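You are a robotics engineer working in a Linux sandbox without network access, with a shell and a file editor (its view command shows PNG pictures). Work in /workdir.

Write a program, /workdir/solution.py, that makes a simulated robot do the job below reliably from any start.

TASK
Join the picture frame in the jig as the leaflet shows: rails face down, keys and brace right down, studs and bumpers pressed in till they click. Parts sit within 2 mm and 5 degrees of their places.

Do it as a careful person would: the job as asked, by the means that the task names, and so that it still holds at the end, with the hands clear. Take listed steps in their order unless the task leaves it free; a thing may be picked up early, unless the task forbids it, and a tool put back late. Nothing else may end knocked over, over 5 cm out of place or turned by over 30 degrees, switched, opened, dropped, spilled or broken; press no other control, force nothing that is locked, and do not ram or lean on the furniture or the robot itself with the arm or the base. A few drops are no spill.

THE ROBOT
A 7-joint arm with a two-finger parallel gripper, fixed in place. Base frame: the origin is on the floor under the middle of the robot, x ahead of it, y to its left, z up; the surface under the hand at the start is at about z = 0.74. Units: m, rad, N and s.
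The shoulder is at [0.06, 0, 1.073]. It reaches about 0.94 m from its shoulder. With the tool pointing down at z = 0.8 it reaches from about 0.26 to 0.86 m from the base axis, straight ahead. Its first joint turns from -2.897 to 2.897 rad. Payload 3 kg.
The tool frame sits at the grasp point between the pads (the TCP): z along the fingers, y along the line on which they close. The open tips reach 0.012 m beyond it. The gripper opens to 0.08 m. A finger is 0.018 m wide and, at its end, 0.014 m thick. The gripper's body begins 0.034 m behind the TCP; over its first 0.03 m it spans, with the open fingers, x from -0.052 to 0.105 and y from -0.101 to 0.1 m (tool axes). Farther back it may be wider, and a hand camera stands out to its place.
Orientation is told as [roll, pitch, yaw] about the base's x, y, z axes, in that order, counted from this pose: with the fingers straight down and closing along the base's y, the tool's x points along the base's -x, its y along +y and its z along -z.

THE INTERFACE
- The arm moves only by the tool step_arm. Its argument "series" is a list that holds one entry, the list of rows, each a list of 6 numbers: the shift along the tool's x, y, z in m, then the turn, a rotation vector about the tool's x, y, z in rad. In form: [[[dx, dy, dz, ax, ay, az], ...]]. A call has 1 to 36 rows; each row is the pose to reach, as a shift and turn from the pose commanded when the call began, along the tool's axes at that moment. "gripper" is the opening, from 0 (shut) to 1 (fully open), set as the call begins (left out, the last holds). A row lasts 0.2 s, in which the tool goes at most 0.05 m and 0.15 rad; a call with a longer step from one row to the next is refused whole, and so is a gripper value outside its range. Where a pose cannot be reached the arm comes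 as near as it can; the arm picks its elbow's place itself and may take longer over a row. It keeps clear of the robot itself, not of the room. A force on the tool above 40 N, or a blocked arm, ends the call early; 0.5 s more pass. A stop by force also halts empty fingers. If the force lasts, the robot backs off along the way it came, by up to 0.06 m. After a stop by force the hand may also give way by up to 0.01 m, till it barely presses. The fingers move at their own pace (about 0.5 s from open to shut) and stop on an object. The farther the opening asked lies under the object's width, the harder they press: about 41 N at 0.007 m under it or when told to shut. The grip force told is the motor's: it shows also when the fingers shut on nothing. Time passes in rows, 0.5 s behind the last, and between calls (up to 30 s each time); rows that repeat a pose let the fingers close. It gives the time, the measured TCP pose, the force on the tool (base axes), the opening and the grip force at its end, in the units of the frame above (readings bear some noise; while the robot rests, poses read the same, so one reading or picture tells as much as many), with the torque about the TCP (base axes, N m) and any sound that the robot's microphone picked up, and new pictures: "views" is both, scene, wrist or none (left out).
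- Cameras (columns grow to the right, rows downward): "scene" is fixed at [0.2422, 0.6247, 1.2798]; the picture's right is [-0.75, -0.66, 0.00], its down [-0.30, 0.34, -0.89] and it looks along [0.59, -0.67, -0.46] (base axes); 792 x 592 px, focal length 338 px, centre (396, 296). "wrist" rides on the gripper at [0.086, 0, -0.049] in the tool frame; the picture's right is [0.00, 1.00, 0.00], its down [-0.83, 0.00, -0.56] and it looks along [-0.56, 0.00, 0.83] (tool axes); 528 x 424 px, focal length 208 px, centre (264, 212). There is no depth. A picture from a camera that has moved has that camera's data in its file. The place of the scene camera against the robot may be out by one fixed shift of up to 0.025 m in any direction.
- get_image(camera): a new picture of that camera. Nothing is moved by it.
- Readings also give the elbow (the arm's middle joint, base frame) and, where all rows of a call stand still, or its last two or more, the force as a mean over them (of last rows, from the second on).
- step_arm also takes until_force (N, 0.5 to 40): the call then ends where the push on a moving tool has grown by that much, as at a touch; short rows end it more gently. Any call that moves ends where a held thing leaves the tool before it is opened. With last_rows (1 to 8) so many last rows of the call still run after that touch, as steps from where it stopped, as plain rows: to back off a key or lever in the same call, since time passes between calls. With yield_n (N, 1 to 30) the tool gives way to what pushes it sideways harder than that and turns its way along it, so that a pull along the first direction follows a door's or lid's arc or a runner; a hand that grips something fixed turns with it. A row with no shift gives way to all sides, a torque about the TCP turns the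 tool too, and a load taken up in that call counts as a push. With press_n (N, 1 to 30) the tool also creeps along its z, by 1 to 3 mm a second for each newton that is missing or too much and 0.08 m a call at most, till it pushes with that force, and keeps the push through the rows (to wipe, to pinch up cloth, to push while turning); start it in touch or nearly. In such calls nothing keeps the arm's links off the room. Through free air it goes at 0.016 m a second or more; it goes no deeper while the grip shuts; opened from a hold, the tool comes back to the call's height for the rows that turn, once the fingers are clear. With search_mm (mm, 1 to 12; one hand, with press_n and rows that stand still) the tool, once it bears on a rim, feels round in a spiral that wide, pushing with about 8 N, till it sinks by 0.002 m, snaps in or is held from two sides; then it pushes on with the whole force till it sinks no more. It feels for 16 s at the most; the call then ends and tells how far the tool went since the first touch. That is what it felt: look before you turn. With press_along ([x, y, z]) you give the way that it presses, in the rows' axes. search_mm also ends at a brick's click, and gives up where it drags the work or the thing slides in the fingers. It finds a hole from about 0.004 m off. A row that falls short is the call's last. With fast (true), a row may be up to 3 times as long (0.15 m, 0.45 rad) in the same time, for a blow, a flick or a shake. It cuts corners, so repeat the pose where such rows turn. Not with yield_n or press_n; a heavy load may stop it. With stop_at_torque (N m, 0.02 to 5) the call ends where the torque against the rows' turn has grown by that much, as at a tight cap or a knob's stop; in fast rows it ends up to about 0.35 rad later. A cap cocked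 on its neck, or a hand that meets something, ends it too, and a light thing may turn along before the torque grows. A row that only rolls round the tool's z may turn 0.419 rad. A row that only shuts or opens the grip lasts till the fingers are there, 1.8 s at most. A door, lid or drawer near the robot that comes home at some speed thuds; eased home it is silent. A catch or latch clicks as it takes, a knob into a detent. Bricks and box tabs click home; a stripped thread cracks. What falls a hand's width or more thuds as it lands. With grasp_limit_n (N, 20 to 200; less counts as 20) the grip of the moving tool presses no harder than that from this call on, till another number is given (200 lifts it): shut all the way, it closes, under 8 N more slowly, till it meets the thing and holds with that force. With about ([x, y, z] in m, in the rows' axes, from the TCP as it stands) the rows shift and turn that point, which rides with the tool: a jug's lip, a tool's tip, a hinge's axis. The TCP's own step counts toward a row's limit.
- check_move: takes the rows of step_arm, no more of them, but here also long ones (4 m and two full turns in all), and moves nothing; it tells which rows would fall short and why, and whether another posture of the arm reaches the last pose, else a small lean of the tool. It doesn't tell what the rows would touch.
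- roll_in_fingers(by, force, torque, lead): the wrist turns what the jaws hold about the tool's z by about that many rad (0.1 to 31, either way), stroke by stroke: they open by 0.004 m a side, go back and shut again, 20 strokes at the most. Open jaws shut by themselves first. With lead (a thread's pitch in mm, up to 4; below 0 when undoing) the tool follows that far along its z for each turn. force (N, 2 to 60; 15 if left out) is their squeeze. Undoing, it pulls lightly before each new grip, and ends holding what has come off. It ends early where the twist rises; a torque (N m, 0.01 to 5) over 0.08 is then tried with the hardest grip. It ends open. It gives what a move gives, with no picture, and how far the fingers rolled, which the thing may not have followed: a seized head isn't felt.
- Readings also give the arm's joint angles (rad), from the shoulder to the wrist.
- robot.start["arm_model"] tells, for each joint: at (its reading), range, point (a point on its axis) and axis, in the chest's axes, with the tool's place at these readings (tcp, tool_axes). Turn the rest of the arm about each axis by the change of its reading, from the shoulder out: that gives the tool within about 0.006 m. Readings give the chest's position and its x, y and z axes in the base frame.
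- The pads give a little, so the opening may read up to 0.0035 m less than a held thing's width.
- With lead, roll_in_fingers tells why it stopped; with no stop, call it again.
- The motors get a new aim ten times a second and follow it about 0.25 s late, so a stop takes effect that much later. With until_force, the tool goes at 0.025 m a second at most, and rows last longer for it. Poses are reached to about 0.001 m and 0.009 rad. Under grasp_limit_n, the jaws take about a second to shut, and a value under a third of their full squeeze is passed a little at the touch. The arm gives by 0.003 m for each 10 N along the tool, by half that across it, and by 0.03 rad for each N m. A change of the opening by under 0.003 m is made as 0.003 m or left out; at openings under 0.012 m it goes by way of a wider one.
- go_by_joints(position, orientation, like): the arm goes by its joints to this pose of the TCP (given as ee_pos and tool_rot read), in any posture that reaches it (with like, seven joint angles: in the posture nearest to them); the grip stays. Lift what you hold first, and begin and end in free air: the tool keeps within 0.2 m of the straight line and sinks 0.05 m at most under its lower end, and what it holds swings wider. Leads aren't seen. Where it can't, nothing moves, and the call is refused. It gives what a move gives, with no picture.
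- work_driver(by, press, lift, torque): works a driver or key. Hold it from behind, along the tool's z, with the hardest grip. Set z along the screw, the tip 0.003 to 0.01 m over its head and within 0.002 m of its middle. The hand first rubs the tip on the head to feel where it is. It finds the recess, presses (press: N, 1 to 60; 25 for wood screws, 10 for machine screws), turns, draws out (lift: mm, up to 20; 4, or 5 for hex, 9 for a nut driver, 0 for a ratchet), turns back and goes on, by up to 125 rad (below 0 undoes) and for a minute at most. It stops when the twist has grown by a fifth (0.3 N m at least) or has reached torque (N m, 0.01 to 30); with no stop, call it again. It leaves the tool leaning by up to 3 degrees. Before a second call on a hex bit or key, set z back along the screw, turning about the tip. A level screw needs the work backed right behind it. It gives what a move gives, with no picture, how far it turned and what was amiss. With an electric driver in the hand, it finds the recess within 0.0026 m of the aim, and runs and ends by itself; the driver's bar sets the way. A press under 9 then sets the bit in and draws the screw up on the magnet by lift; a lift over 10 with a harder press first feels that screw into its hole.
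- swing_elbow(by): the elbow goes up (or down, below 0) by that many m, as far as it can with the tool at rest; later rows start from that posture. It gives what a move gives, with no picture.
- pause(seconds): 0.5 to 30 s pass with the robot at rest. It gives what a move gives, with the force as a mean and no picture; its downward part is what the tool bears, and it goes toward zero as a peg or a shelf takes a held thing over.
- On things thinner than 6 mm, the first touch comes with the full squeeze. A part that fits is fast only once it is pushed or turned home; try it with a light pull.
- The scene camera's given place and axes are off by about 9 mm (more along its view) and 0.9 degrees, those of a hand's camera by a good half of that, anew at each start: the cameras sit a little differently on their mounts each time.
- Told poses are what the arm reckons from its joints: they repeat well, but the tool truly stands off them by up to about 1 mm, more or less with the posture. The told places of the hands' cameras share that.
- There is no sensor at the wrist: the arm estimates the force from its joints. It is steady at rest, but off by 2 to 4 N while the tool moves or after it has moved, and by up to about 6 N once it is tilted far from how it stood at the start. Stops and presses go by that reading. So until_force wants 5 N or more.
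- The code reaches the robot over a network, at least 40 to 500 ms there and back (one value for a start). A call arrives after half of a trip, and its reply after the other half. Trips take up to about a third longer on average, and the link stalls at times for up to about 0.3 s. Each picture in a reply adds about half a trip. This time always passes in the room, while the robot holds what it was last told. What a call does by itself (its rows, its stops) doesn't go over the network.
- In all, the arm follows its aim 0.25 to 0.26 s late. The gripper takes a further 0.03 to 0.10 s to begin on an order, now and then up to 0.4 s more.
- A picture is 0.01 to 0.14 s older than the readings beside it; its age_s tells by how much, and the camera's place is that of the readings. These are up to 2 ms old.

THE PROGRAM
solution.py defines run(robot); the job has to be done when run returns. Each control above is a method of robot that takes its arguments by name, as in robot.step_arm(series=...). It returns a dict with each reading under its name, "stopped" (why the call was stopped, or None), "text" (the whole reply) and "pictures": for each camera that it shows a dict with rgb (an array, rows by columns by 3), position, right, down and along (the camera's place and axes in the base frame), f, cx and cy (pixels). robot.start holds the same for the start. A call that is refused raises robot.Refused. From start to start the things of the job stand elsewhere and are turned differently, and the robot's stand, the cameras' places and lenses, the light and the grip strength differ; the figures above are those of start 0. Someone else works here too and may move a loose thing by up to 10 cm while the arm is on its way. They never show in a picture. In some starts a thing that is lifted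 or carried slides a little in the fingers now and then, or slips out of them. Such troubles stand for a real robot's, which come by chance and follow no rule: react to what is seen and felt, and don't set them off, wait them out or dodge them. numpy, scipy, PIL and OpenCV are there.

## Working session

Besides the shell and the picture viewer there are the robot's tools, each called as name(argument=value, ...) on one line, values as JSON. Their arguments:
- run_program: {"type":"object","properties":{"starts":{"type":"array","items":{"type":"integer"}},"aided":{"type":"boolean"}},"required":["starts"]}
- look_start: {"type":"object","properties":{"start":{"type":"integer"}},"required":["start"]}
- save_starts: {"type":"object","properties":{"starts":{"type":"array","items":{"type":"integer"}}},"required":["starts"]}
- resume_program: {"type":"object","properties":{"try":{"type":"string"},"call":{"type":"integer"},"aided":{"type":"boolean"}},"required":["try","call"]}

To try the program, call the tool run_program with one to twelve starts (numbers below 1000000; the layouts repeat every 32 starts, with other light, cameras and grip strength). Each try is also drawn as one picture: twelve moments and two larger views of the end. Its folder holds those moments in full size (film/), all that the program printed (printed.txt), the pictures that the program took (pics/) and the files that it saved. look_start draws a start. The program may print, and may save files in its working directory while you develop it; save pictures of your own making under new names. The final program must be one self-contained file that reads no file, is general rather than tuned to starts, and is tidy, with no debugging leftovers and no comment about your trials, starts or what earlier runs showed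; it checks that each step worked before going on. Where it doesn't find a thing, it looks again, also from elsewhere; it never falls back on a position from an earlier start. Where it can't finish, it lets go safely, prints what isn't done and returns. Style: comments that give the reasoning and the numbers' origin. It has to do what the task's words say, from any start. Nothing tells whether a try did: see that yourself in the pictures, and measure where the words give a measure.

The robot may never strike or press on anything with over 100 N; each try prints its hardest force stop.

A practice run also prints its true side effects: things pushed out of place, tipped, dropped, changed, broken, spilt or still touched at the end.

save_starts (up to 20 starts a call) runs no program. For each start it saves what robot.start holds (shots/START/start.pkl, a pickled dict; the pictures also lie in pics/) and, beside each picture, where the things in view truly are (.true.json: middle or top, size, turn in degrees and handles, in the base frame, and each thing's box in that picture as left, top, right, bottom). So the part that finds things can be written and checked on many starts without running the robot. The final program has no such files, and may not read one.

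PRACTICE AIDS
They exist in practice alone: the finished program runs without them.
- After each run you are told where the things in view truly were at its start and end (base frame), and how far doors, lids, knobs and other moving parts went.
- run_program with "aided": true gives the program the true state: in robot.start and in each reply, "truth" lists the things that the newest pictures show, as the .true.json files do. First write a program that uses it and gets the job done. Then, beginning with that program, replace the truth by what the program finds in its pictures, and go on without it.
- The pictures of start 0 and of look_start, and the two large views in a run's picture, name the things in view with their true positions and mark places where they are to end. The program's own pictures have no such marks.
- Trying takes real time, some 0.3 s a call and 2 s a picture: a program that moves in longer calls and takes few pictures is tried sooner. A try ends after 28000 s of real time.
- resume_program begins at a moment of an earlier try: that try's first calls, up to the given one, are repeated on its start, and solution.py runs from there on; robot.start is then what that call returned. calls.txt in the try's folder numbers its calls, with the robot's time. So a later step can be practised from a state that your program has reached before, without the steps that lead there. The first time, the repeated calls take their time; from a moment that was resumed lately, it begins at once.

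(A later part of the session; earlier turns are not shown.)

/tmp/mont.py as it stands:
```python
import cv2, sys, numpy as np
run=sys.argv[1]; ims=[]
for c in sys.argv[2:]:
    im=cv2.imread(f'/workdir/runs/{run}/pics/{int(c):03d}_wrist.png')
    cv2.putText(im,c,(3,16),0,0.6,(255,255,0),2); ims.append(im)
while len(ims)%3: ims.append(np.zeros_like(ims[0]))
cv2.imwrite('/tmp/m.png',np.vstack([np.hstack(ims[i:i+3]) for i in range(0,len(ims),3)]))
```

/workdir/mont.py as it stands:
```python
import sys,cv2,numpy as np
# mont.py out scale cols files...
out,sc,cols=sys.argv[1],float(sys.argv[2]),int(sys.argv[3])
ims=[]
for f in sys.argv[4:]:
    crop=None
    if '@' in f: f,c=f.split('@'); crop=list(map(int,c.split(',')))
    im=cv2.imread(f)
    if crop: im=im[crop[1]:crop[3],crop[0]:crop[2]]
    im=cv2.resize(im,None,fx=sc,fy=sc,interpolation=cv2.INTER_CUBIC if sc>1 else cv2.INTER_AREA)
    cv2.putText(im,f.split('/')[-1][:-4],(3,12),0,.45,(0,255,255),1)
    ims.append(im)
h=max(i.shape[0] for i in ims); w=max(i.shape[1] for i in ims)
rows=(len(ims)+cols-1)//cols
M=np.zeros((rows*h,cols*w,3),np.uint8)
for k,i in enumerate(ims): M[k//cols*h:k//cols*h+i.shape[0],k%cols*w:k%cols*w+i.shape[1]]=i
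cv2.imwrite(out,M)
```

View /tmp/m.png

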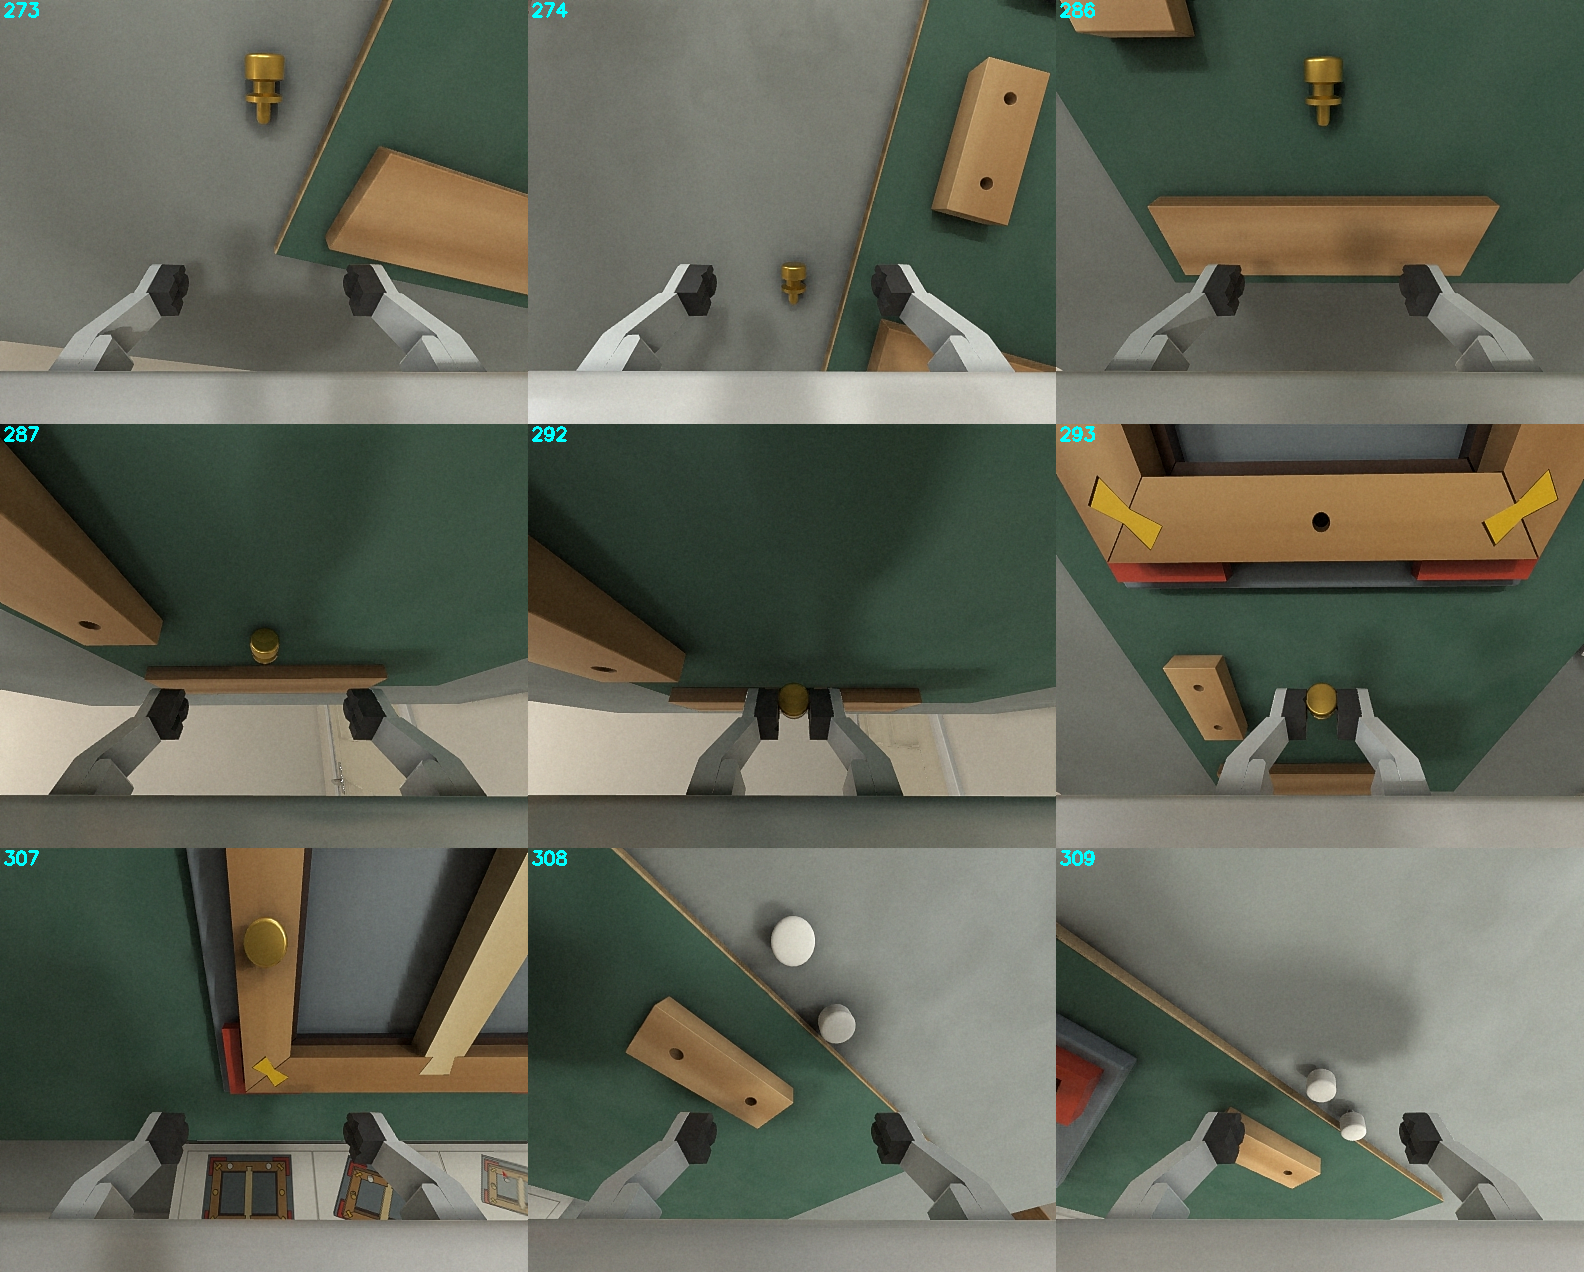

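```bash
cd /workdir && cat src/f_plan.py
```

```text
# ---------------------------------------------------------------- choosing a hold

class Seat:
    """Where a part belongs.  It is let go `proud` mm above that, and then pressed home."""

    def __init__(self, name, T, proud):
        self.name, self.pose, self.proud = name, T, proud
        self.part, self.tries = None, 0
        self.in_doubt = False       # a part was let go here, but not found to sit right

    @property
    def entry(self):
        return raised(self.pose, self.proud)

    @property
    def spot(self):
        return np.r_[self.pose[:2, 3], FRAME_Z]


def all_seats():
    """The seats in the leaflet's order; the rail with two holes lies toward the reader.

    The frame measures 230 x 170, and the middles of the rails' backs lie 13.5 inside that.
    A stud stands 16 over the frame and a bumper 11.6.  Keys are let go with 8 still out, as the
    fingers hold their top 6.5.
    """
    return ([Seat("bottom rail", flat(0, -71.5, FRAME_Z, 0), 6),
             Seat("plain rail", flat(0, 71.5, FRAME_Z, PI), 6)]
            + [Seat("short rail", flat(101.5 * side, 0, FRAME_Z, side * PI / 2), 6) for side in (-1, 1)]
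            + [Seat("key", flat(99 * x, 69 * y, FRAME_Z, -x * y * PI / 4), 8) for x, y in CORNER_SIGNS]
            + [Seat("brace", flat(0, 0, FRAME_Z, PI / 2), 2)]
            + [Seat("stud", flat(101.5 * side, 0, FRAME_Z + 16, 0), 4) for side in (-1, 1)]
            + [Seat("bumper", flat(62 * side, -71.5, FRAME_Z + 11.6, 0), 4) for side in (-1, 1)])


def sits(seat, view):
    """Whether a view shows the seat's part in its place."""
    def shown(material, points):
        uv = view.project(apply(seat.pose, points) + shifts_within(3, 0.5)[:, None])
        u, v = np.int32(uv.clip(0, view.size - 1)).T
        return view.colour(material)[v, u].mean(0)

    shape = SHAPES[seat.name]
    if seat.name == "key":
        # Only its top shows: yellow there, and not in the notches at its waist.
        score = np.max(shown("yellow", [(x, y, 0) for x in (-8, -5, 5, 8) for y in (-2.5, 2.5)])
                       - shown("yellow", [(x, y, 0) for x in (-2, 2) for y in (-6, 6)]))
        note("SEATED", seat.name, np.zeros(3), score)  #D
        return score > 0.7
    if shape.long:
        # Its neighbours hide its sides, so it is told by the outline of its top.
        spread = (1.5, 1.5, 0.1, 1e-4, 1e-4, 0.01)
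        T, score, _ = fit_edges(shape, seat.pose, [view], spread, (6, 3, 2, 1.5))
        score *= shown("wood", [(x, y, 0) for x in (-40, -25, 25, 40) for y in (-6, 6)]).max()
    else:
        part = best_fit([(seat.name, seat.pose)], [view], 3)
        T, score = part.pose, part.score
    off = twist(inv(seat.pose) @ T)
    note("SEATED", seat.name, off[:3], np.degrees(off[3:]), score)  #D
    return score > 0.35 and np.hypot(*off[:2]) < 3.5 and abs(off[5]) < 0.06


def symmetries(name):
    """The turns that leave a part looking the same."""
    if SHAPES[name].round:
        return [flat(0, 0, 0, k * PI / 12) for k in range(24)]
    if "rail" in name:
        return [np.eye(4)]
    return [over @ flat(0, 0, 0, turn) for turn in (0, PI)
            for over in (np.eye(4), pose(z=-14, turn=(PI, 0, 0)))]


class Hold:
    """A pose of the tool for taking a part, with the opening on the way down.  One that is not
    `sure` may turn the part as the fingers close, and serves only to lay it elsewhere."""

    def __init__(self, part, tool, width, cost, sure):
        self.tool, self.width, self.cost, self.sure, self.opening = tool, width, cost, sure, None
        self.held = inv(tool) @ part.pose


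def tip_drop(tilt):
    """How far the fingers' lowest corner lies under the TCP."""
    return TIP * np.cos(tilt) + 9 * abs(np.sin(tilt))


def bar_holds(part):
    """Across a rail or the brace; off-centre, tilted or rolled only for room or reach."""
    brace, half = part.name == "brace", part.shape.high[0]
    # T lies in the middle of whichever side is on top.
    quarters = rolled(np.round(np.arctan2(*part.pose[2, 1:3]) / (PI / 2)) * PI / 2)
    _, y, z = apply(quarters, part.shape.vertices).T
    y, width = y[z > z.max() - 10], np.ptp(y[z > z.max() - 10])
    T = part.pose @ inv(quarters) @ pose(0, y.min() + width / 2, z.max())
    # Depth, roll and cost.  The brace is held shallow so that it can enter its pockets while held.
    grips = [(6.5, 0, 0), (11, 0, 0.5)] if brace else [(11, 0, 0), (7, 0, 3)]
    # Rolled against the bar, the fingers may reach down only so far as to stay over its underside.
    for roll in (0.14, 0.2, 0.26, -0.14, -0.2, -0.26):
        grips.append((min(11, np.ptp(z) - 1.3 - (width / 2 + 18) * abs(roll)), roll, 4 + 15 * abs(roll)))
    # One that leans on something may also be pinched from straight above, which turns it upright.
    if abs(T[2, 1]) > 0.2:
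        grips += [(depth, -np.arcsin(T[2, 1]), 9) for depth in (14, 10)]
    for offset in np.arange(-70, 71, 10):
        # The pads stay clear of the mitres and of the pocket in the middle of a long rail.
        if abs(offset) > half - (30 if brace else 40) or (half > 100 and abs(offset) < 16):
            continue
        tilts = (0, 0.25, -0.25, 0.5, -0.45, 0.7)
        for yaw, tilt, (depth, roll, extra) in itertools.product((0, PI), tilts, grips):
            if not roll or abs(tilt) < 0.3:
                tool = pose(offset, 0, -depth, (roll, 0, 0)) @ hand(0, 0, tip_drop(tilt), yaw, tilt)
                yield Hold(part, T @ tool, width, abs(offset) / 40 + 5 * abs(tilt) + extra, not roll)


def small_holds(part, ground):
    """Holds on a key, stud or bumper.  One that lies is taken with the hand tilted by about
    45 degrees, so that tilting the other way brings it upright."""
    T, shape = part.pose, part.shape
    points, axis = apply(T, shape.vertices), T[:3, 2]
    standing, low = abs(axis[2]) > 0.7, max(points[:, 2].min(), ground) + 1.5
    # Each way of closing the fingers, and whether it leaves the part's pose in them certain.
    if standing and shape.round:
        ways = [(k * PI / 12, True) for k in range(12)]
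        low = max(low, points[:, 2].max() - 9) if axis[2] > 0 else low
    elif standing:
        ways = [(heading(T) + turn, turn == 0) for turn in (0, 0.3, -0.3, PI / 2)]
        low = points[:, 2].max() - 6.5
    else:
        across = np.arctan2(axis[1], axis[0]) + PI / 2
        ways = [(across + turn, turn == 0) for turn in np.arange(12) * PI / 12]
    for (way, sure), flip in itertools.product(ways, (-PI / 2, PI / 2)):
        closing, along = (np.array([np.cos(a), np.sin(a)]) for a in (way, way + flip))
        span = points[:, :2] @ closing
        # A part that is propped up gets turned, unless the pads meet it squarely.
        sure &= abs(closing @ axis[:2]) < 0.1 if shape.round else np.abs(closing @ T[:2, :2]).max() > 0.99
        grips = [(tilt, 0) for tilt in (0, 0.35, -0.35, -0.52, 0.6, 0.79, 0.87)]
        for tilt, offset in (grips if sure else grips[:3]) + [(0, d) for d in (3, -3, 6, -6)]:
            aim = part.middle
            if shape.round and not standing and abs(closing @ axis[:2]) < 0.7:
                # With a tilt it is held near its top, so that the pin stands out beyond the pads.
                aim = apply(T, (0, 0, -2 if abs(tilt) > 0.5 else -7))
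            tool = hand(0, 0, low + tip_drop(tilt), way + flip, tilt)
            tool[:2, 3] = ((span.max() + span.min()) / 2 * closing + (aim[:2] @ along + offset) * along
                           - 3.3 * tool[:2, 2])
            cost = abs(offset) / 3 + abs(tilt) * (0.5 if sure and axis[2] < 0.7 else 6)
            if not sure:
                cost += 1 + np.ptp(span) / 10 + 3 * abs(np.sin(2 * (way - ways[0][0])))
            yield Hold(part, tool, np.ptp(span), cost, sure and not offset)


class Planner:
    """Finds poses of the hand that touch nothing and that the arm reaches."""

    def __init__(self, arm, others, blocked=()):
        self.arm, self.others, self.relief, self.blocked = arm, others, Relief(others), blocked

    def has_failed(self, tool):
        """Whether the fingers have met something unseen in about this pose."""
        return any(apart(tool, T) < 8 and abs(tool[:3, 1] @ T[:3, 1]) > 0.97 for T in self.blocked)

    def strain(self, tool):
        """A cost for poses that are near the arm's limits or near the leaflet, which may shift."""
        return (3 * ramp(self.arm.stretch(tool), STRETCH - 16, STRETCH)
                + 0.15 * abs(self.arm.wrist_yaw(tool) - 0.3)
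                + 1.5 * near_leaflet(apply(tool, HAND_BODY), 100))

    def picks(self, part):
        """The holds for which there is room, the best first."""
        relief, found = Relief(self.others + [part]), []
        ground = min(self.relief.height(part.middle), part.middle[2] - 5)
        for hold in bar_holds(part) if part.shape.long else small_holds(part, ground):
            if (self.arm.stretch(hold.tool) > STRETCH or self.has_failed(hold.tool)
                    or not self.relief.room(hold.tool, hold.width + 1)):
                continue
            # The opening that keeps the fingers farthest from both the part and its neighbours.
            room, play = max((relief.room(hold.tool, hold.width + 2 * p), p) for p in (2, 3, 4.5, 7))
            if room:
                hold.opening = hold.width + 2 * play
                hold.cost += 4 / room + self.strain(hold.tool)
                found.append(hold)
        return sorted(found, key=lambda hold: hold.cost)

    def delivery(self, name, held, width, target):
        """The best (cost, symmetry) for bringing a held part to a target, or None."""
        options = []
        for symmetry in symmetries(name):
            tool = target @ symmetry @ inv(held)
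            # Tilted by 60 degrees at most, with both fingers level.
            if tool[2, 2] < -0.48 and abs(tool[2, 1]) < 0.15:
                room = self.relief.room(tool, width + 6)
                if room:
                    # Tilted toward the robot or sideways, the wrist stays well bent.
                    bearing = self.arm.bearing(tool[:3, 3])
                    outward = tool[:2, 2] @ (np.cos(bearing), np.sin(bearing))
                    cost = 2 / room + self.strain(tool) + 3 * max(outward, 0) + 2 * (1 + tool[2, 2])
                    options.append((cost, tool, symmetry))
        for cost, tool, symmetry in sorted(options, key=lambda option: option[0]):
            if self.arm.reaches(tool):
                return cost, symmetry
        return None

    def direct(self, part, seat):
        """The best hold with which a part can go straight to its seat, or None."""
        best, least = None, np.inf
        for hold in self.picks(part):
            if hold.cost > least:
                break
            way = hold.sure and self.delivery(part.name, hold.held, hold.width, seat.entry)
            if way and hold.cost + way[0] < least and self.arm.reaches(hold.tool):
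                best, least = hold, hold.cost + way[0]
        return best

    def settled_tilt(self, name, held):
        """The hand's tilt at which a held part is nearest to a way of resting, and how far off
        that is: flat, or for studs and bumpers lying or on their pins."""
        def off(tilt):
            along, _, upright = np.clip((hand(0, 0, 0, 0, tilt) @ held)[2, :3], -1, 1)
            if SHAPES[name].long:
                return np.arcsin(abs(along))
            if SHAPES[name].round:
                return min(np.arcsin(abs(upright)), np.arccos(upright) + 0.04)
            return np.arccos(abs(upright))

        # Near the ground the camera allows 30 degrees one way, and the body 50 the other.
        tilt = min(np.arange(-26, 44) * 0.02, key=lambda tilt: off(tilt) + 0.1 * abs(tilt))
        return tilt, off(tilt)

    def rest_stop(self, name, held, width, seat, near):
        """A pose of the tool for laying a held part on free board, from where it can go on."""
        tilt, shape = self.settled_tilt(name, held)[0], SHAPES[name]
        # Beside the jig, or else on the table in front of the board.
        spots = [(side * x, y) for side in (-1, 1) for x in (200, 250, 300, 350) for y in (-20, 30, 80)]
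        spots += [(x, -230) for x in (-250, -150, 0, 150, 250)]
        for x, y in sorted(spots, key=lambda spot: np.hypot(*(spot - near)) + 300 * (spot[1] < -99)):
            ground = self.relief.height(np.array([x, y]))
            if ground > 0 or self.relief.height(np.array([x, y]), 28) > ground:
                continue
            for yaw in sorted(np.arange(8) * PI / 4, key=lambda a: abs(wrap(a - PI / 2))):
                tool = hand(0, 0, 0, yaw, tilt)
                points = apply(tool @ held, shape.vertices)
                z = ground + max(0.3 - points[:, 2].min(), 1.5 + tip_drop(tilt))
                tool[:3, 3] = *((x, y) - apply(tool @ held, shape.middle)[:2]), z
                T = tool @ held
                if shape.round and T[2, 2] < 0.9:
                    laid = resting(name, x, y, ground, np.arctan2(-T[1, 2], -T[0, 2]), LYING)
                elif shape.long and abs(T[2, 1]) > 0.7:
                    laid = resting(name, x, y, ground, heading(T), rolled(np.sign(T[2, 1]) * PI / 2))
                else:
                    laid = resting(name, x, y, ground, heading(T), UPRIGHT)
                under, part = self.relief.height(apply(laid, shape.points), 5), Part(name, laid)
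                if (np.all(under == ground) and self.relief.room(tool, width + 14) >= 3
                        and self.arm.reaches(tool) and (self.topple(part) or self.direct(part, seat))):
                    return tool, laid
        return None

    def indirect(self, part):
        """The best hold for first laying a part down elsewhere or another way up, or None."""
        holds = self.picks(part)
        for hold in holds:
            hold.cost += 6 * self.settled_tilt(part.name, hold.held)[1]
        for hold in sorted(holds, key=lambda hold: hold.cost):
            if self.arm.reaches(hold.tool):
                return hold
        return None

    def draws(self, tool, path):
        """Whether the shut fingers can follow a path of shifts."""
        free = all(self.relief.room(pose(*shift) @ tool, 0) for shift in (0 * UP, *path))
        return free and self.arm.reaches(tool)

    def topple(self, part):
        """How to tip a bar that lies on its side onto its face, given as by `drag`, or None."""
        shape, T = part.shape, part.pose
        if not shape.long or abs(T[2, 1]) < 0.7:
            return None
        points = apply(T, shape.points)
        top = points[np.abs(shape.points[:, 0]) < 45]
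        top = top[top[:, 2] > top[:, 2].max() - 1.5]
        for side in (-1, 1) if part.name == "brace" else (-1,):
            way = side * np.r_[T[:2, 2], 0] / np.hypot(*T[:2, 2])
            path = np.arange(5, 51, 5)[:, None] * way
            swept = points + path[:, None]
            if np.any(self.relief.height(swept) > swept[..., 2] + 3) or near_leaflet(swept[-1], 0):
                continue
            # Pressed in its middle it would only slide, so the tips bear on its last 4.5 mm only.
            spot = part.middle + way * np.max((top - part.middle) @ way + 4.5)
            for turn in (0, PI):
                tool = hand(*spot[:2], top[:, 2].max() + TIP, np.arctan2(way[1], way[0]) + turn)
                if self.draws(tool, path):
                    return tool, path[-1]
        return None

    def drag(self, part):
        """How to draw a part along under the shut fingertips, to where there is room beside it:
        the tool's first pose and the shift, or None.  Loose neighbours may give way."""
        shape, T, fixed = part.shape, part.pose, Relief([other for other in self.others if other.fixed])
        points, level = apply(T, shape.points), flat(*part.middle, heading(T))
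        near = points[np.hypot(*(points - part.middle).T[:2]) < 25]
        top = near[near[:, 2] > near[:, 2].max() - 0.5].mean(0)
        # Pairs of places for the two fingers.
        beside = (np.c_[np.linspace(-0.5, 0.5, 6) * shape.high[0], np.full(6, 26)] if shape.long
                  else circle(20, 12)[:6])
        pairs = np.array([apply(level, np.c_[beside * sign, np.zeros(6)]) for sign in
                          ((1, 1), (1, -1) if shape.long else (-1, -1))])
        distances, options = (15, 30, 50, 80) if shape.long else (25,), []
        for distance, angle in itertools.product(distances, np.arange(16) * PI / 8):
            way = flat(0, 0, 0, heading(T) + angle)[:3, 0]
            path = np.arange(5, distance + 1, 5)[:, None] * way
            swept, end = points + path[:, None], part.middle + path[-1]
            # Beyond the board the table's edge is not far.
            strays = fixed.height(end) < 0 and np.hypot(*end[:2]) > np.hypot(*part.middle[:2])
            if strays or np.any(fixed.height(swept) > swept[..., 2] + 3) or near_leaflet(swept[-1], 0):
                continue
            free = np.mean(np.all(self.relief.height(pairs + path[-1], 9) < top[2] - 9, 0))
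            pushed = np.mean(self.relief.height(swept) > swept[..., 2] + 2)
            cost = distance / 400 - min(free, 0.5) + 4 * pushed
            # A rail on its side must not be tipped onto its back.
            cost += 2 * max(way @ T[:3, 2], 0) * (shape.long and abs(T[2, 1]) > 0.7)
            options.append((cost, path))
        sides = np.vstack([(0, 0), circle(7, 8)])
        for _, path in sorted(options, key=lambda option: option[0]):
            for side, yaw in itertools.product(sides, np.arange(-2, 3) * PI / 4):
                tool = hand(*top[:2] + side, top[2] + TIP, self.arm.bearing(top) + yaw)
                if self.draws(tool, path):
                    return tool, path[-1]
        return None
```

```bash
cd /workdir && python3 /tmp/mont.py 031_start124 314 315 327 328 329 332 333 334 336 && cp /tmp/m.png /tmp/m1.png;  ls runs/031_start124/pics/*.png | awk -F/ '{print $NF}' | awk -F_ '$1>=336' | tr '\n' ' '
```

```text
336_wrist.png 341_wrist.png 342_wrist.png 355_wrist.png 356_wrist.png 359_wrist.png 360_wrist.png 361_wrist.png 362_wrist.png 363_wrist.png 364_wrist.png 366_wrist.png 367_wrist.png 368_wrist.png 370_wrist.png 371_wrist.png 372_wrist.png 373_wrist.png 374_wrist.png 375_wrist.png 376_wrist.png 377_wrist.png 378_wrist.png 379_wrist.png 380_wrist.png 381_wrist.png 383_wrist.png 384_wrist.png 388_wrist.png 389_wrist.png 390_wrist.png 391_wrist.png 392_wrist.png 393_wrist.png 394_wrist.png 395_wrist.png 396_wrist.png 398_wrist.png 399_wrist.png 400_wrist.png 401_wrist.png 402_wrist.png 403_wrist.png 404_wrist.png 405_wrist.png 407_wrist.png 408_wrist.png 409_wrist.png 411_wrist.png 412_wrist.png 413_wrist.png 414_wrist.png 415_wrist.png 416_wrist.png 417_wrist.png 418_wrist.png 419_wrist.png 420_wrist.png 421_wrist.png 422_wrist.png 423_wrist.png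 424_wrist.png 429_wrist.png 430_wrist.png 431_wrist.png 432_wrist.png 433_wrist.png 434_wrist.png 435_wrist.png 436_wrist.png 437_wrist.png 438_wrist.png 439_wrist.png 440_wrist.png 441_wrist.png 443_wrist.png 444_wrist.png 445_wrist.png 446_wrist.png 447_wrist.png 448_wrist.png 450_wrist.png 451_wrist.png 452_wrist.png 453_wrist.png 454_wrist.png 455_wrist.png 456_wrist.png 457_wrist.png 458_wrist.png 460_wrist.png 461_wrist.png 462_wrist.png 463_wrist.png 464_wrist.png 465_wrist.png 466_wrist.png 467_wrist.png 471_wrist.png 472_wrist.png 473_wrist.png 474_wrist.png 475_wrist.png 476_wrist.png 477_wrist.png 478_wrist.png 479_wrist.png 481_wrist.png 482_wrist.png 483_wrist.png 484_wrist.png 485_wrist.png 486_wrist.png 487_wrist.png 488_wrist.png 490_wrist.png 491_wrist.png 492_wrist.png 493_wrist.png 494_wrist.png 495_wrist.png 496_wrist.png 497_wrist.png 498_wrist.png 499_wrist.png 501_wrist.png 502_wrist.png 503_wrist.png 504_wrist.png 505_wrist.png 506_wrist.png 507_wrist.png 511_wrist.png 512_wrist.png 513_wrist.png 514_wrist.png 515_wrist.png 516_wrist.png 517_wrist.png 518_wrist.png 519_wrist.png 520_wrist.png 521_wrist.png 523_wrist.png 524_wrist.png 525_wrist.png 526_wrist.png 527_wrist.png 528_wrist.png 529_wrist.png 530_wrist.png 532_wrist.png 533_wrist.png 534_wrist.png 535_wrist.png 536_wrist.png 537_wrist.png 538_wrist.png 539_wrist.png 540_wrist.png 542_wrist.png 543_wrist.png 544_wrist.png 545_wrist.png 546_wrist.png 547_wrist.png 548_wrist.png 549_wrist.png 553_wrist.png 554_wrist.png 555_wrist.png 
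```

View /tmp/m1.png

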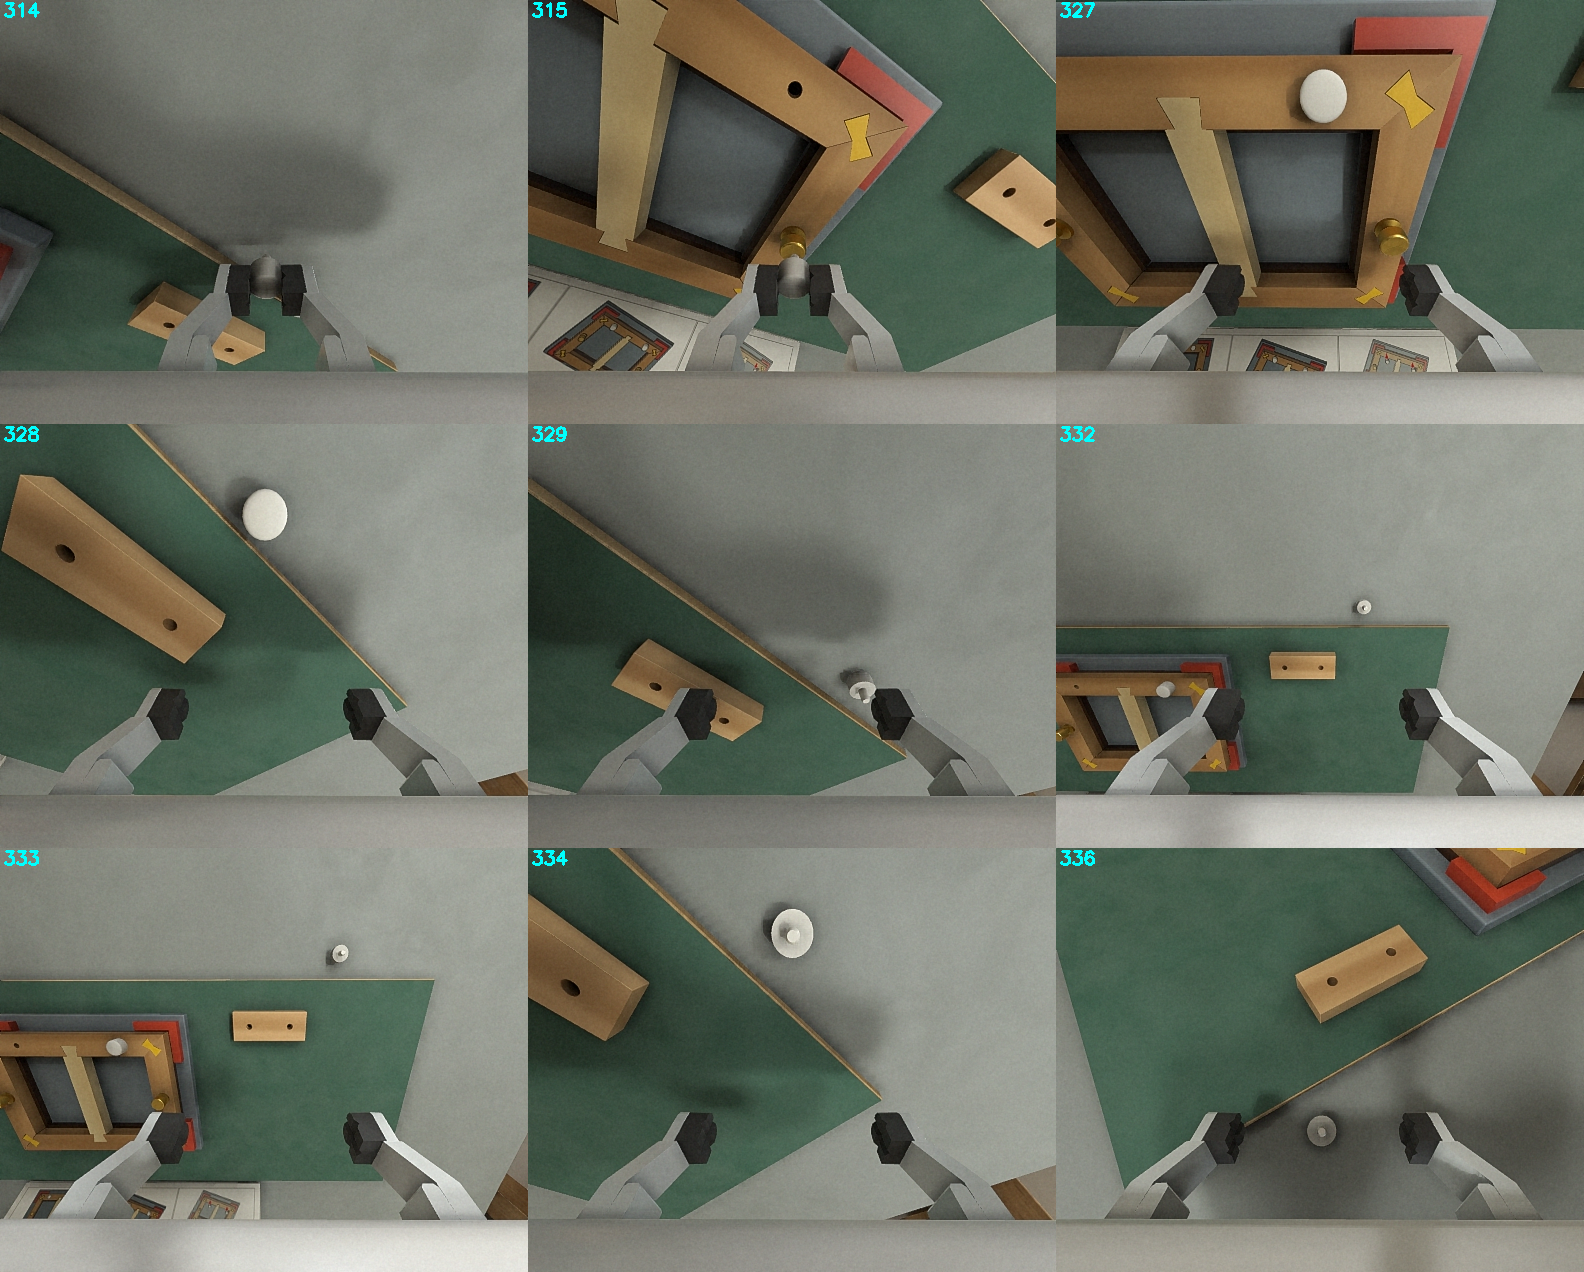

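```bash
cd /workdir && python3 /tmp/mont.py 031_start124 341 342 355 356 359 360 361 362 363 && cp /tmp/m.png /tmp/m1.png; python3 - <<'E'
import cv2, numpy as np
t=[]
for c,(x,y) in [(334,(264,85)),(336,(264,282)),(341,(264,280)),(342,(264,280))]:
    im=cv2.imread(f'/workdir/runs/031_start124/pics/{c:03d}_wrist.png')
    t.append(cv2.resize(cv2.getRectSubPix(im,(80,80),(x,y)),(400,400),interpolation=cv2.INTER_CUBIC))
cv2.imwrite('/tmp/m2.png',np.hstack(t))
E
```

```text
(no output)
```

View /tmp/m1.png

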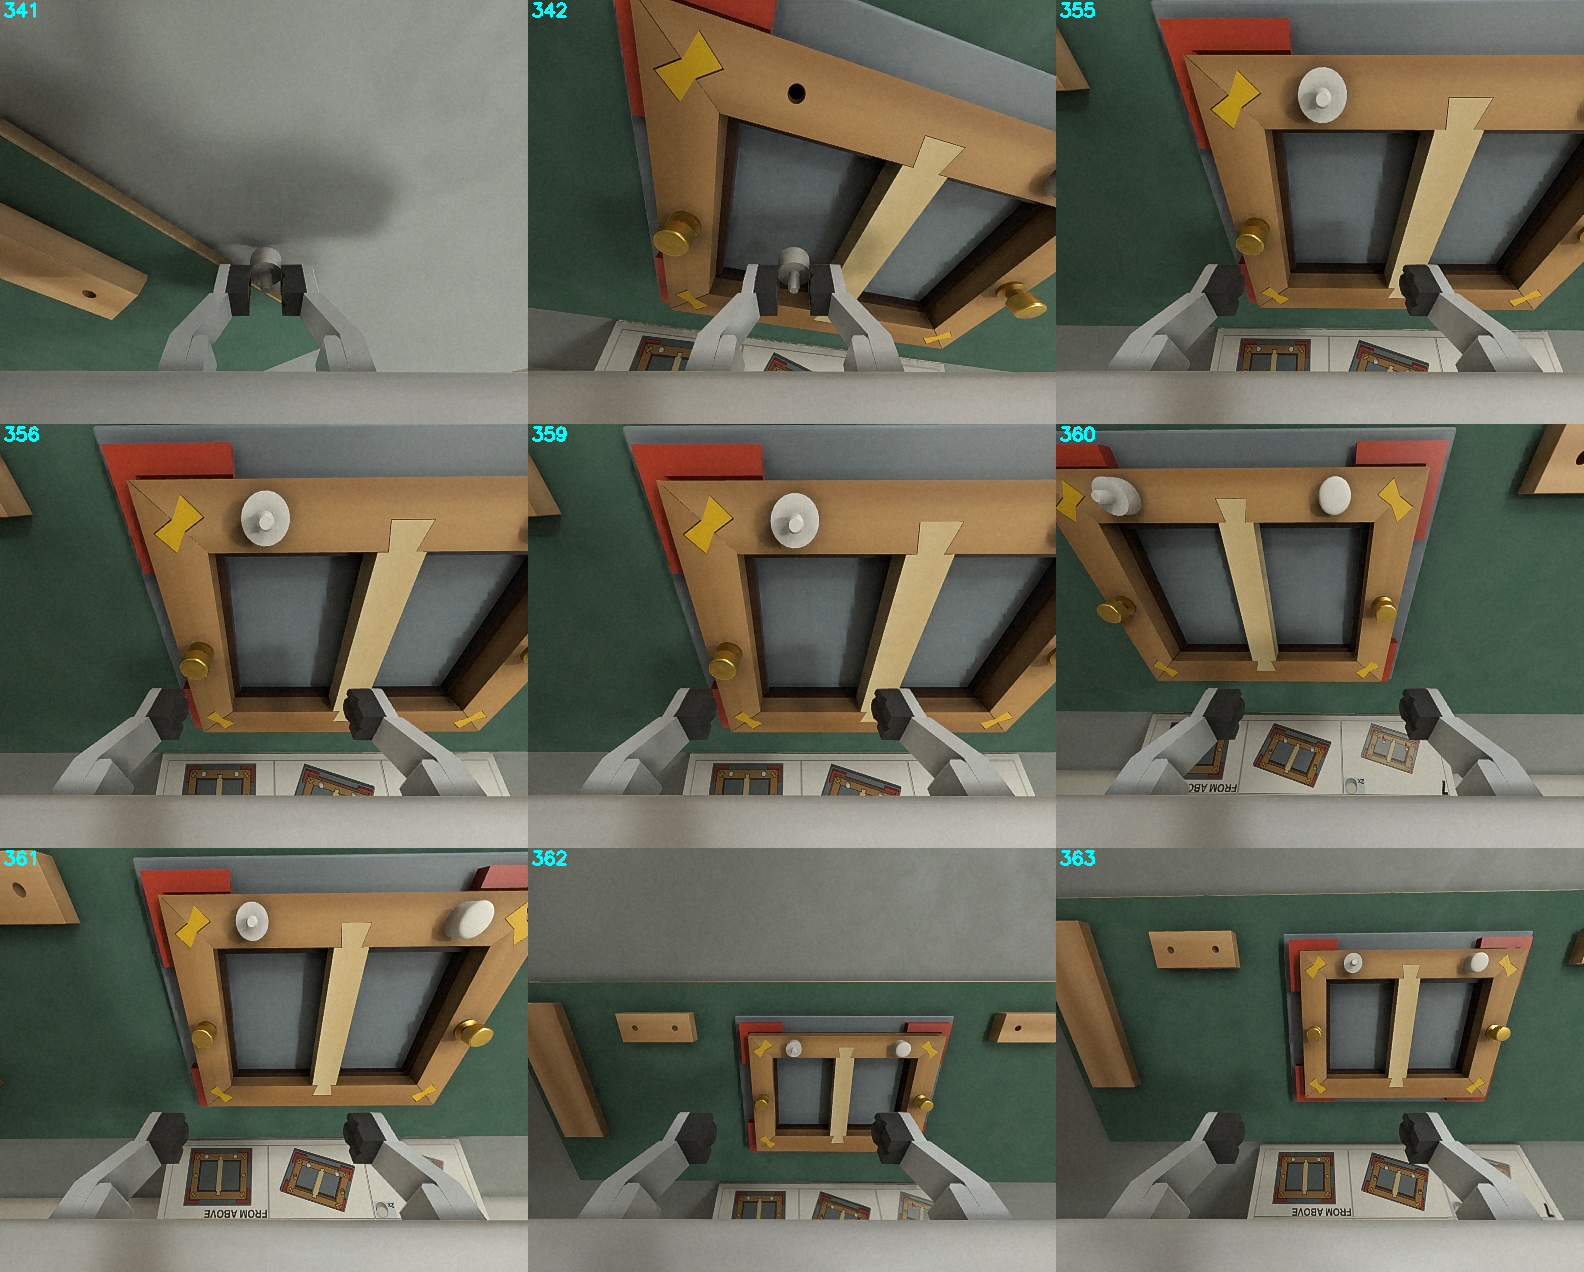

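View /tmp/m2.png

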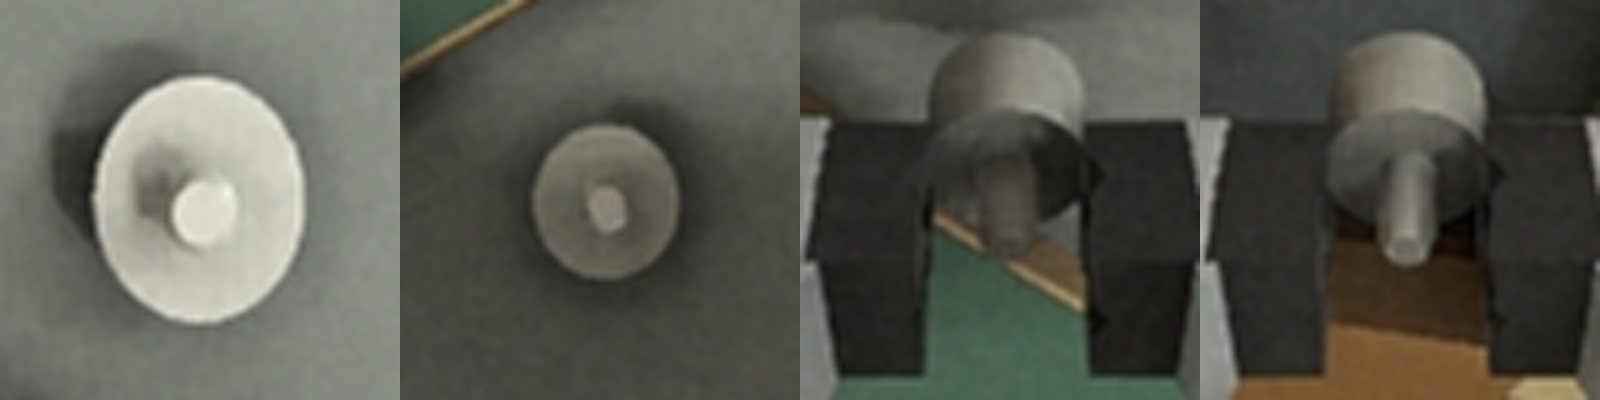

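```bash
cd /workdir && ./build.sh && cat src/dev.py | head -120; cat off.py; sed -n '/^def likeness/,/^def [a-z_]*(/p' src/b_view.py; sed -n '/    def grip/,/    def let_go/p' src/g_job.py
```

```text
# ---- development harness
import pickle as _pickle, time as _time, traceback as _tb
STD = {'stopped','text','time_s','ee_pos','tool_rot','contact_force','ft_torque','grip_width','gripper_force','joint angles','elbow',"joints allow a turn about the tool's z of",'chest position','chest axes','pictures','truth','mean force'}
_LOG = []
_F = [None]
def _fmt(a):
    if isinstance(a, np.ndarray): return np.array2string(a, precision=2, suppress_small=True, max_line_width=300, separator=' ')
    if isinstance(a, (float, np.floating)): return '%.2f' % a
    if isinstance(a, list): return '[' + ' '.join(_fmt(b) for b in a) + ']'
    return str(a)
def note(*a):
    s = '#%d ' % (len(_LOG) + _BASE[0]) + ' '.join(_fmt(x) for x in a)
    if _F[0]: _F[0].write(s + '\n'); _F[0].flush()
    else: print(s)
class _Rec:
    def __init__(s, r):
        s._r = r; s.start = {**(RESUME[2] if RESUME else {}), **{k: v for k, v in r.start.items() if k != 'pictures' or not RESUME}}; s.Refused = r.Refused
    def __getattr__(s, n):
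        f = getattr(s._r, n)
        def g(**k):
            r = f(**k); d = dict(r)
            d['pictures'] = {c: {**p, 'rgb': cv2.imencode('.png', p['rgb'])[1]} for c, p in (r.get('pictures') or {}).items()}
            _LOG.append((n, k, d)); return r
        return g
def save_state(job):
    a = job.arm; _pickle.dump((a.base, a.mount_error, a.told_mount, a.grey, [], a.offset), open('state.pkl', 'wb'))
_CK = {}
def checkpoint(job):
    a = job.arm
    _CK[len(_LOG) + _BASE[0]] = _pickle.dumps(dict(arm={k: v for k, v in vars(a).items() if k not in ('robot', 'reply', 'load')},
        load=a.load and (next(n for n, s in SHAPES.items() if s is a.load[0]), a.load[1]),
        loose=[(p.name, p.pose) for p in job.loose], seats=[s.part and s.part.pose for s in job.seats], lost_at=job.lost_at, jig=job.jig.pose, taken_for=job.taken_for and job.seats.index(job.taken_for), taken_at=job.taken_at))
    note('checkpoint')
_BASE = [0]
RESUME = None
def resumed(job):
    if not RESUME: return False
    d = _pickle.loads(RESUME[1]); vars(job.arm).update(d['arm']); _BASE[0] = RESUME[0]
    job.arm.load = d['load'] and (SHAPES[d['load'][0]], d['load'][1])
    job.loose = [Part(*p) for p in d['loose']]; job.lost_at, job.taken_at = d['lost_at'], d['taken_at']
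    job.shift_jig(d['jig']); job.taken_for = None if d['taken_for'] is None else job.seats[d['taken_for']]
    for s, T in zip(job.seats, d['seats']): s.part = None if T is None else Part(s.name, T, fixed=True)
    return True
_NM = {'key': 'dovetail key', 'brace': 'pine brace', 'stud': 'hanging stud', 'bumper': 'rubber bumper'}
def true_hold(arm, name):
    out = []
    for t in arm.reply.get('truth', []):
        if t['name'] == _NM.get(name, name) and arm.reply.get('pictures'):
            T = arm.tool @ arm.load[1]
            d = arm.tool[:3, :3].T @ (apply(arm.base, 1e3 * np.array(t['centre'])) - apply(T, arm.load[0].middle))
            if np.linalg.norm(d) < 25: out += ['TRUE', d.round(1), 'tilt', t['tilt'], 'vs', int(round(np.degrees(np.arccos(np.clip(T[2, 2], -1, 1)))))]
    return out
_run = run
def run(robot):
    _F[0] = open('notes.txt', 'w'); t = _time.process_time()
    try: _run(_Rec(robot))
    except Exception: note(_tb.format_exc()); print(_tb.format_exc()[-600:])
    finally:
        note('cpu', _time.process_time() - t)
        _pickle.dump((dict(robot.start), _LOG), open('log.pkl', 'wb')); _pickle.dump(_CK, open('ck.pkl', 'wb'))
"""offline helpers"""
import pickle, glob, sys, time
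exec(open('/workdir/solution.py').read())
class Fake:
    def __init__(s, start): s.start = start
def decode(r):
    r = dict(r); r['pictures'] = {c: {**p, 'rgb': cv2.imdecode(p['rgb'], 1)} for c, p in r['pictures'].items()}
    return r
def load(run):
    s, L = pickle.load(open(f'/workdir/runs/{run}/log.pkl', 'rb'))[:2]
    st = pickle.load(open(f'/workdir/runs/{run}/state.pkl', 'rb'))
    if 'arm_model' not in s: raise SystemExit('no model')
    arm = Arm(Fake(s)); arm.base, arm.mount_error, arm.told_mount, arm.grey = st[:4]; arm.offset = st[5] if len(st) > 5 and np.ndim(st[5]) == 1 else np.zeros(3)
    def view(n):
        arm.reply = decode(L[n - 1][2]); return arm.view()
    return arm, L, st, view
def truth(arm, L, upto=None):
    out = {}
    for _, _, r in L[:upto]:
        for t in r.get('truth', []):
            c = apply(arm.base, 1e3 * np.array(t['centre']))
            out[(t['name'], tuple(np.round(c / 5)))] = (t['name'], c, np.radians(t['yaw']) + heading(arm.base), t['tilt'])
    return list(out.values())
RUNS = ['008_start1', '008_start6', '010_start2', '010_start7', '010_start11', '010_start12', '010_start21']
def bgr(v): return np.ascontiguousarray(np.uint8(v.rgb[..., ::-1]))
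def likeness(name, T, views, shifts=((0, 0, 0),), blur=1.3, held=False):
    """How well the views show a part at a pose, for each of some shifts of it: 1 at best.

    Its edges have to lie within about `blur` pixels of edges in the pictures, with its
    material inside its outline and not outside.
    """
    shape, shifts = SHAPES[name], np.array(shifts, float)
    total, count = np.zeros(len(shifts)), 20.0 / max(len(shape.points), 200) ** 0.5
    for view in views:
        index = view.visible_edges(shape, T, False, held)
        if len(index) < 3:
            continue
        points = apply(T, shape.points[index])
        normal = view.edge_normals(points, shape.tangents[index] @ T[:3, :3].T)
        uv = view.project(points + shifts[:, None])

        def pixels(offset):
            return tuple(np.int32(np.clip(uv + offset + 0.5, 0, view.size - 1)).T[::-1])

        way = np.int32(np.rint(np.arctan2(normal[:, 1], normal[:, 0]) * 8 / PI)) % 8
        fit = np.exp(-0.5 * (view.edge_distances()[(way[:, None], *pixels(0))] / blur) ** 2)
        material, cover = view.colour(MATERIAL.get(name, "wood")), view.silhouette(shape, T)
        for offset in (2.5 * normal, -2.5 * normal):
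            u, v = np.int32(np.clip(view.project(points) + offset + 0.5, 0, view.size - 1)).T
            shown, inside = material[pixels(offset)], cover[v, u, None] > 0
            # Grey table or more wood may well lie beside a part, but hardly more yellow.
            fit -= np.where(inside, 0.4 * (1 - shown), 0.4 * shown * (MATERIAL.get(name) == "yellow"))
        total += fit.sum(0)
        count += len(index)
    return total / count


def match_outline(image, valid, outlines, cell, angles, rim):
    def grip(self, part, hold, top):
        """Comes down round a part whose highest point is at `top`, and closes on it."""
        arm = self.arm
        above = raised(hold.tool, top + 6 + tip_drop(0.6) - hold.tool[2, 3])
        arm.move(arm.tool, opening=hold.opening)
        self.go(above, rest=1)
        if self.feel(hold.tool, 8, 2.5) > 2.5:
            self.blocked.append(hold.tool)
            arm.move(above)
            raise Mishap(f"the fingers met something beside the {part.name}")
        arm.move(arm.tool, opening=0, rest=3)
        note("grip", arm.opening, hold.width, arm.reply["gripper_force"], twist(inv(hold.tool) @ arm.tool))  #D
        # The pads give, so the opening may read up to 3.5 under the part's width.
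        if not (-4.5 < arm.opening - hold.width < 2 if hold.sure else 9 < arm.opening < hold.width + 2):
            self.let_go(hold.opening)
            raise Mishap(f"the fingers missed the {part.name}")
        # Closing has centred and squared the part; the rest follows from the hand's true pose.
        off = twist(inv(arm.tool) @ hold.tool) * (1, 0, 1, 0, 1, 0)
        arm.load, self.taken_at = (part.shape, untwist(off) @ hold.held), arm.tool
        self.loose.remove(part)

    def let_go(self, opening):
```

run_program(starts=[124], aided=false)

```text
start 124: the program ran to its end; ended at 683 s after 333 calls; force stops 0; side effects: none; picture: runs/032_start124/film.png
truly, at the start (base frame, m): bottom rail middle [0.185, 0.784, 0.758], turned 22.0 degrees; plain rail middle [0.303, 0.722, 0.759], turned 45.0 degrees; short rail middle [0.423, 0.708, 0.759], turned 80.0 degrees; short rail middle [0.706, 0.39, 0.759], turned 45.0 degrees; dovetail key middle [0.725, 0.138, 0.768], turned -45.0 degrees; dovetail key middle [0.76, 0.174, 0.768], turned -45.0 degrees; dovetail key middle [0.795, 0.209, 0.768], turned -45.0 degrees; dovetail key middle [0.831, 0.244, 0.768], turned -45.0 degrees; pine brace middle [0.771, 0.326, 0.756], turned -45.0 degrees; hanging stud middle [0.5, 0.215, 0.748], turned 161.0 degrees; rubber bumper middle [0.219, 0.553, 0.75], turned -60.0 degrees; hanging stud middle [0.64, 0.104, 0.748], turned 60.0 degrees; rubber bumper middle [0.242, 0.515, 0.75], turned 174.0 degrees; corner jig middle [0.52, 0.478, 0.759], turned -45.0 degrees; green work board middle [0.534, 0.492, 0.751], turned -45.0 degrees
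truly, at the end (base frame, m): bottom rail middle [0.471, 0.429, 0.771], turned -45.0 degrees; plain rail middle [0.568, 0.527, 0.771], turned 135.0 degrees; short rail middle [0.449, 0.548, 0.771], turned -135.0 degrees; short rail middle [0.589, 0.408, 0.771], turned 45.0 degrees; dovetail key middle [0.401, 0.499, 0.775], turned -92.0 degrees; dovetail key middle [0.54, 0.359, 0.775], turned 2.0 degrees; dovetail key middle [0.498, 0.597, 0.775], turned 2.0 degrees; dovetail key middle [0.638, 0.457, 0.775], turned -91.0 degrees; pine brace middle [0.519, 0.478, 0.775], turned -45.0 degrees; hanging stud middle [0.448, 0.55, 0.786], turned 126.0 degrees; rubber bumper middle [0.513, 0.384, 0.784], turned -90.0 degrees; hanging stud middle [0.591, 0.407, 0.786], turned 18.0 degrees; rubber bumper middle [0.425, 0.471, 0.784], turned 159.0 degrees; corner jig middle [0.52, 0.478, 0.759], turned -45.0 degrees; green work board middle [0.534, 0.492, 0.751], turned -45.0 degrees; joining leaflet middle [0.715, 0.694, 0.873], turned -45.0 degrees
Trying again: the bottom rail is not where it was.
Trying again: there is no room or reach for taking the bottom rail.
```

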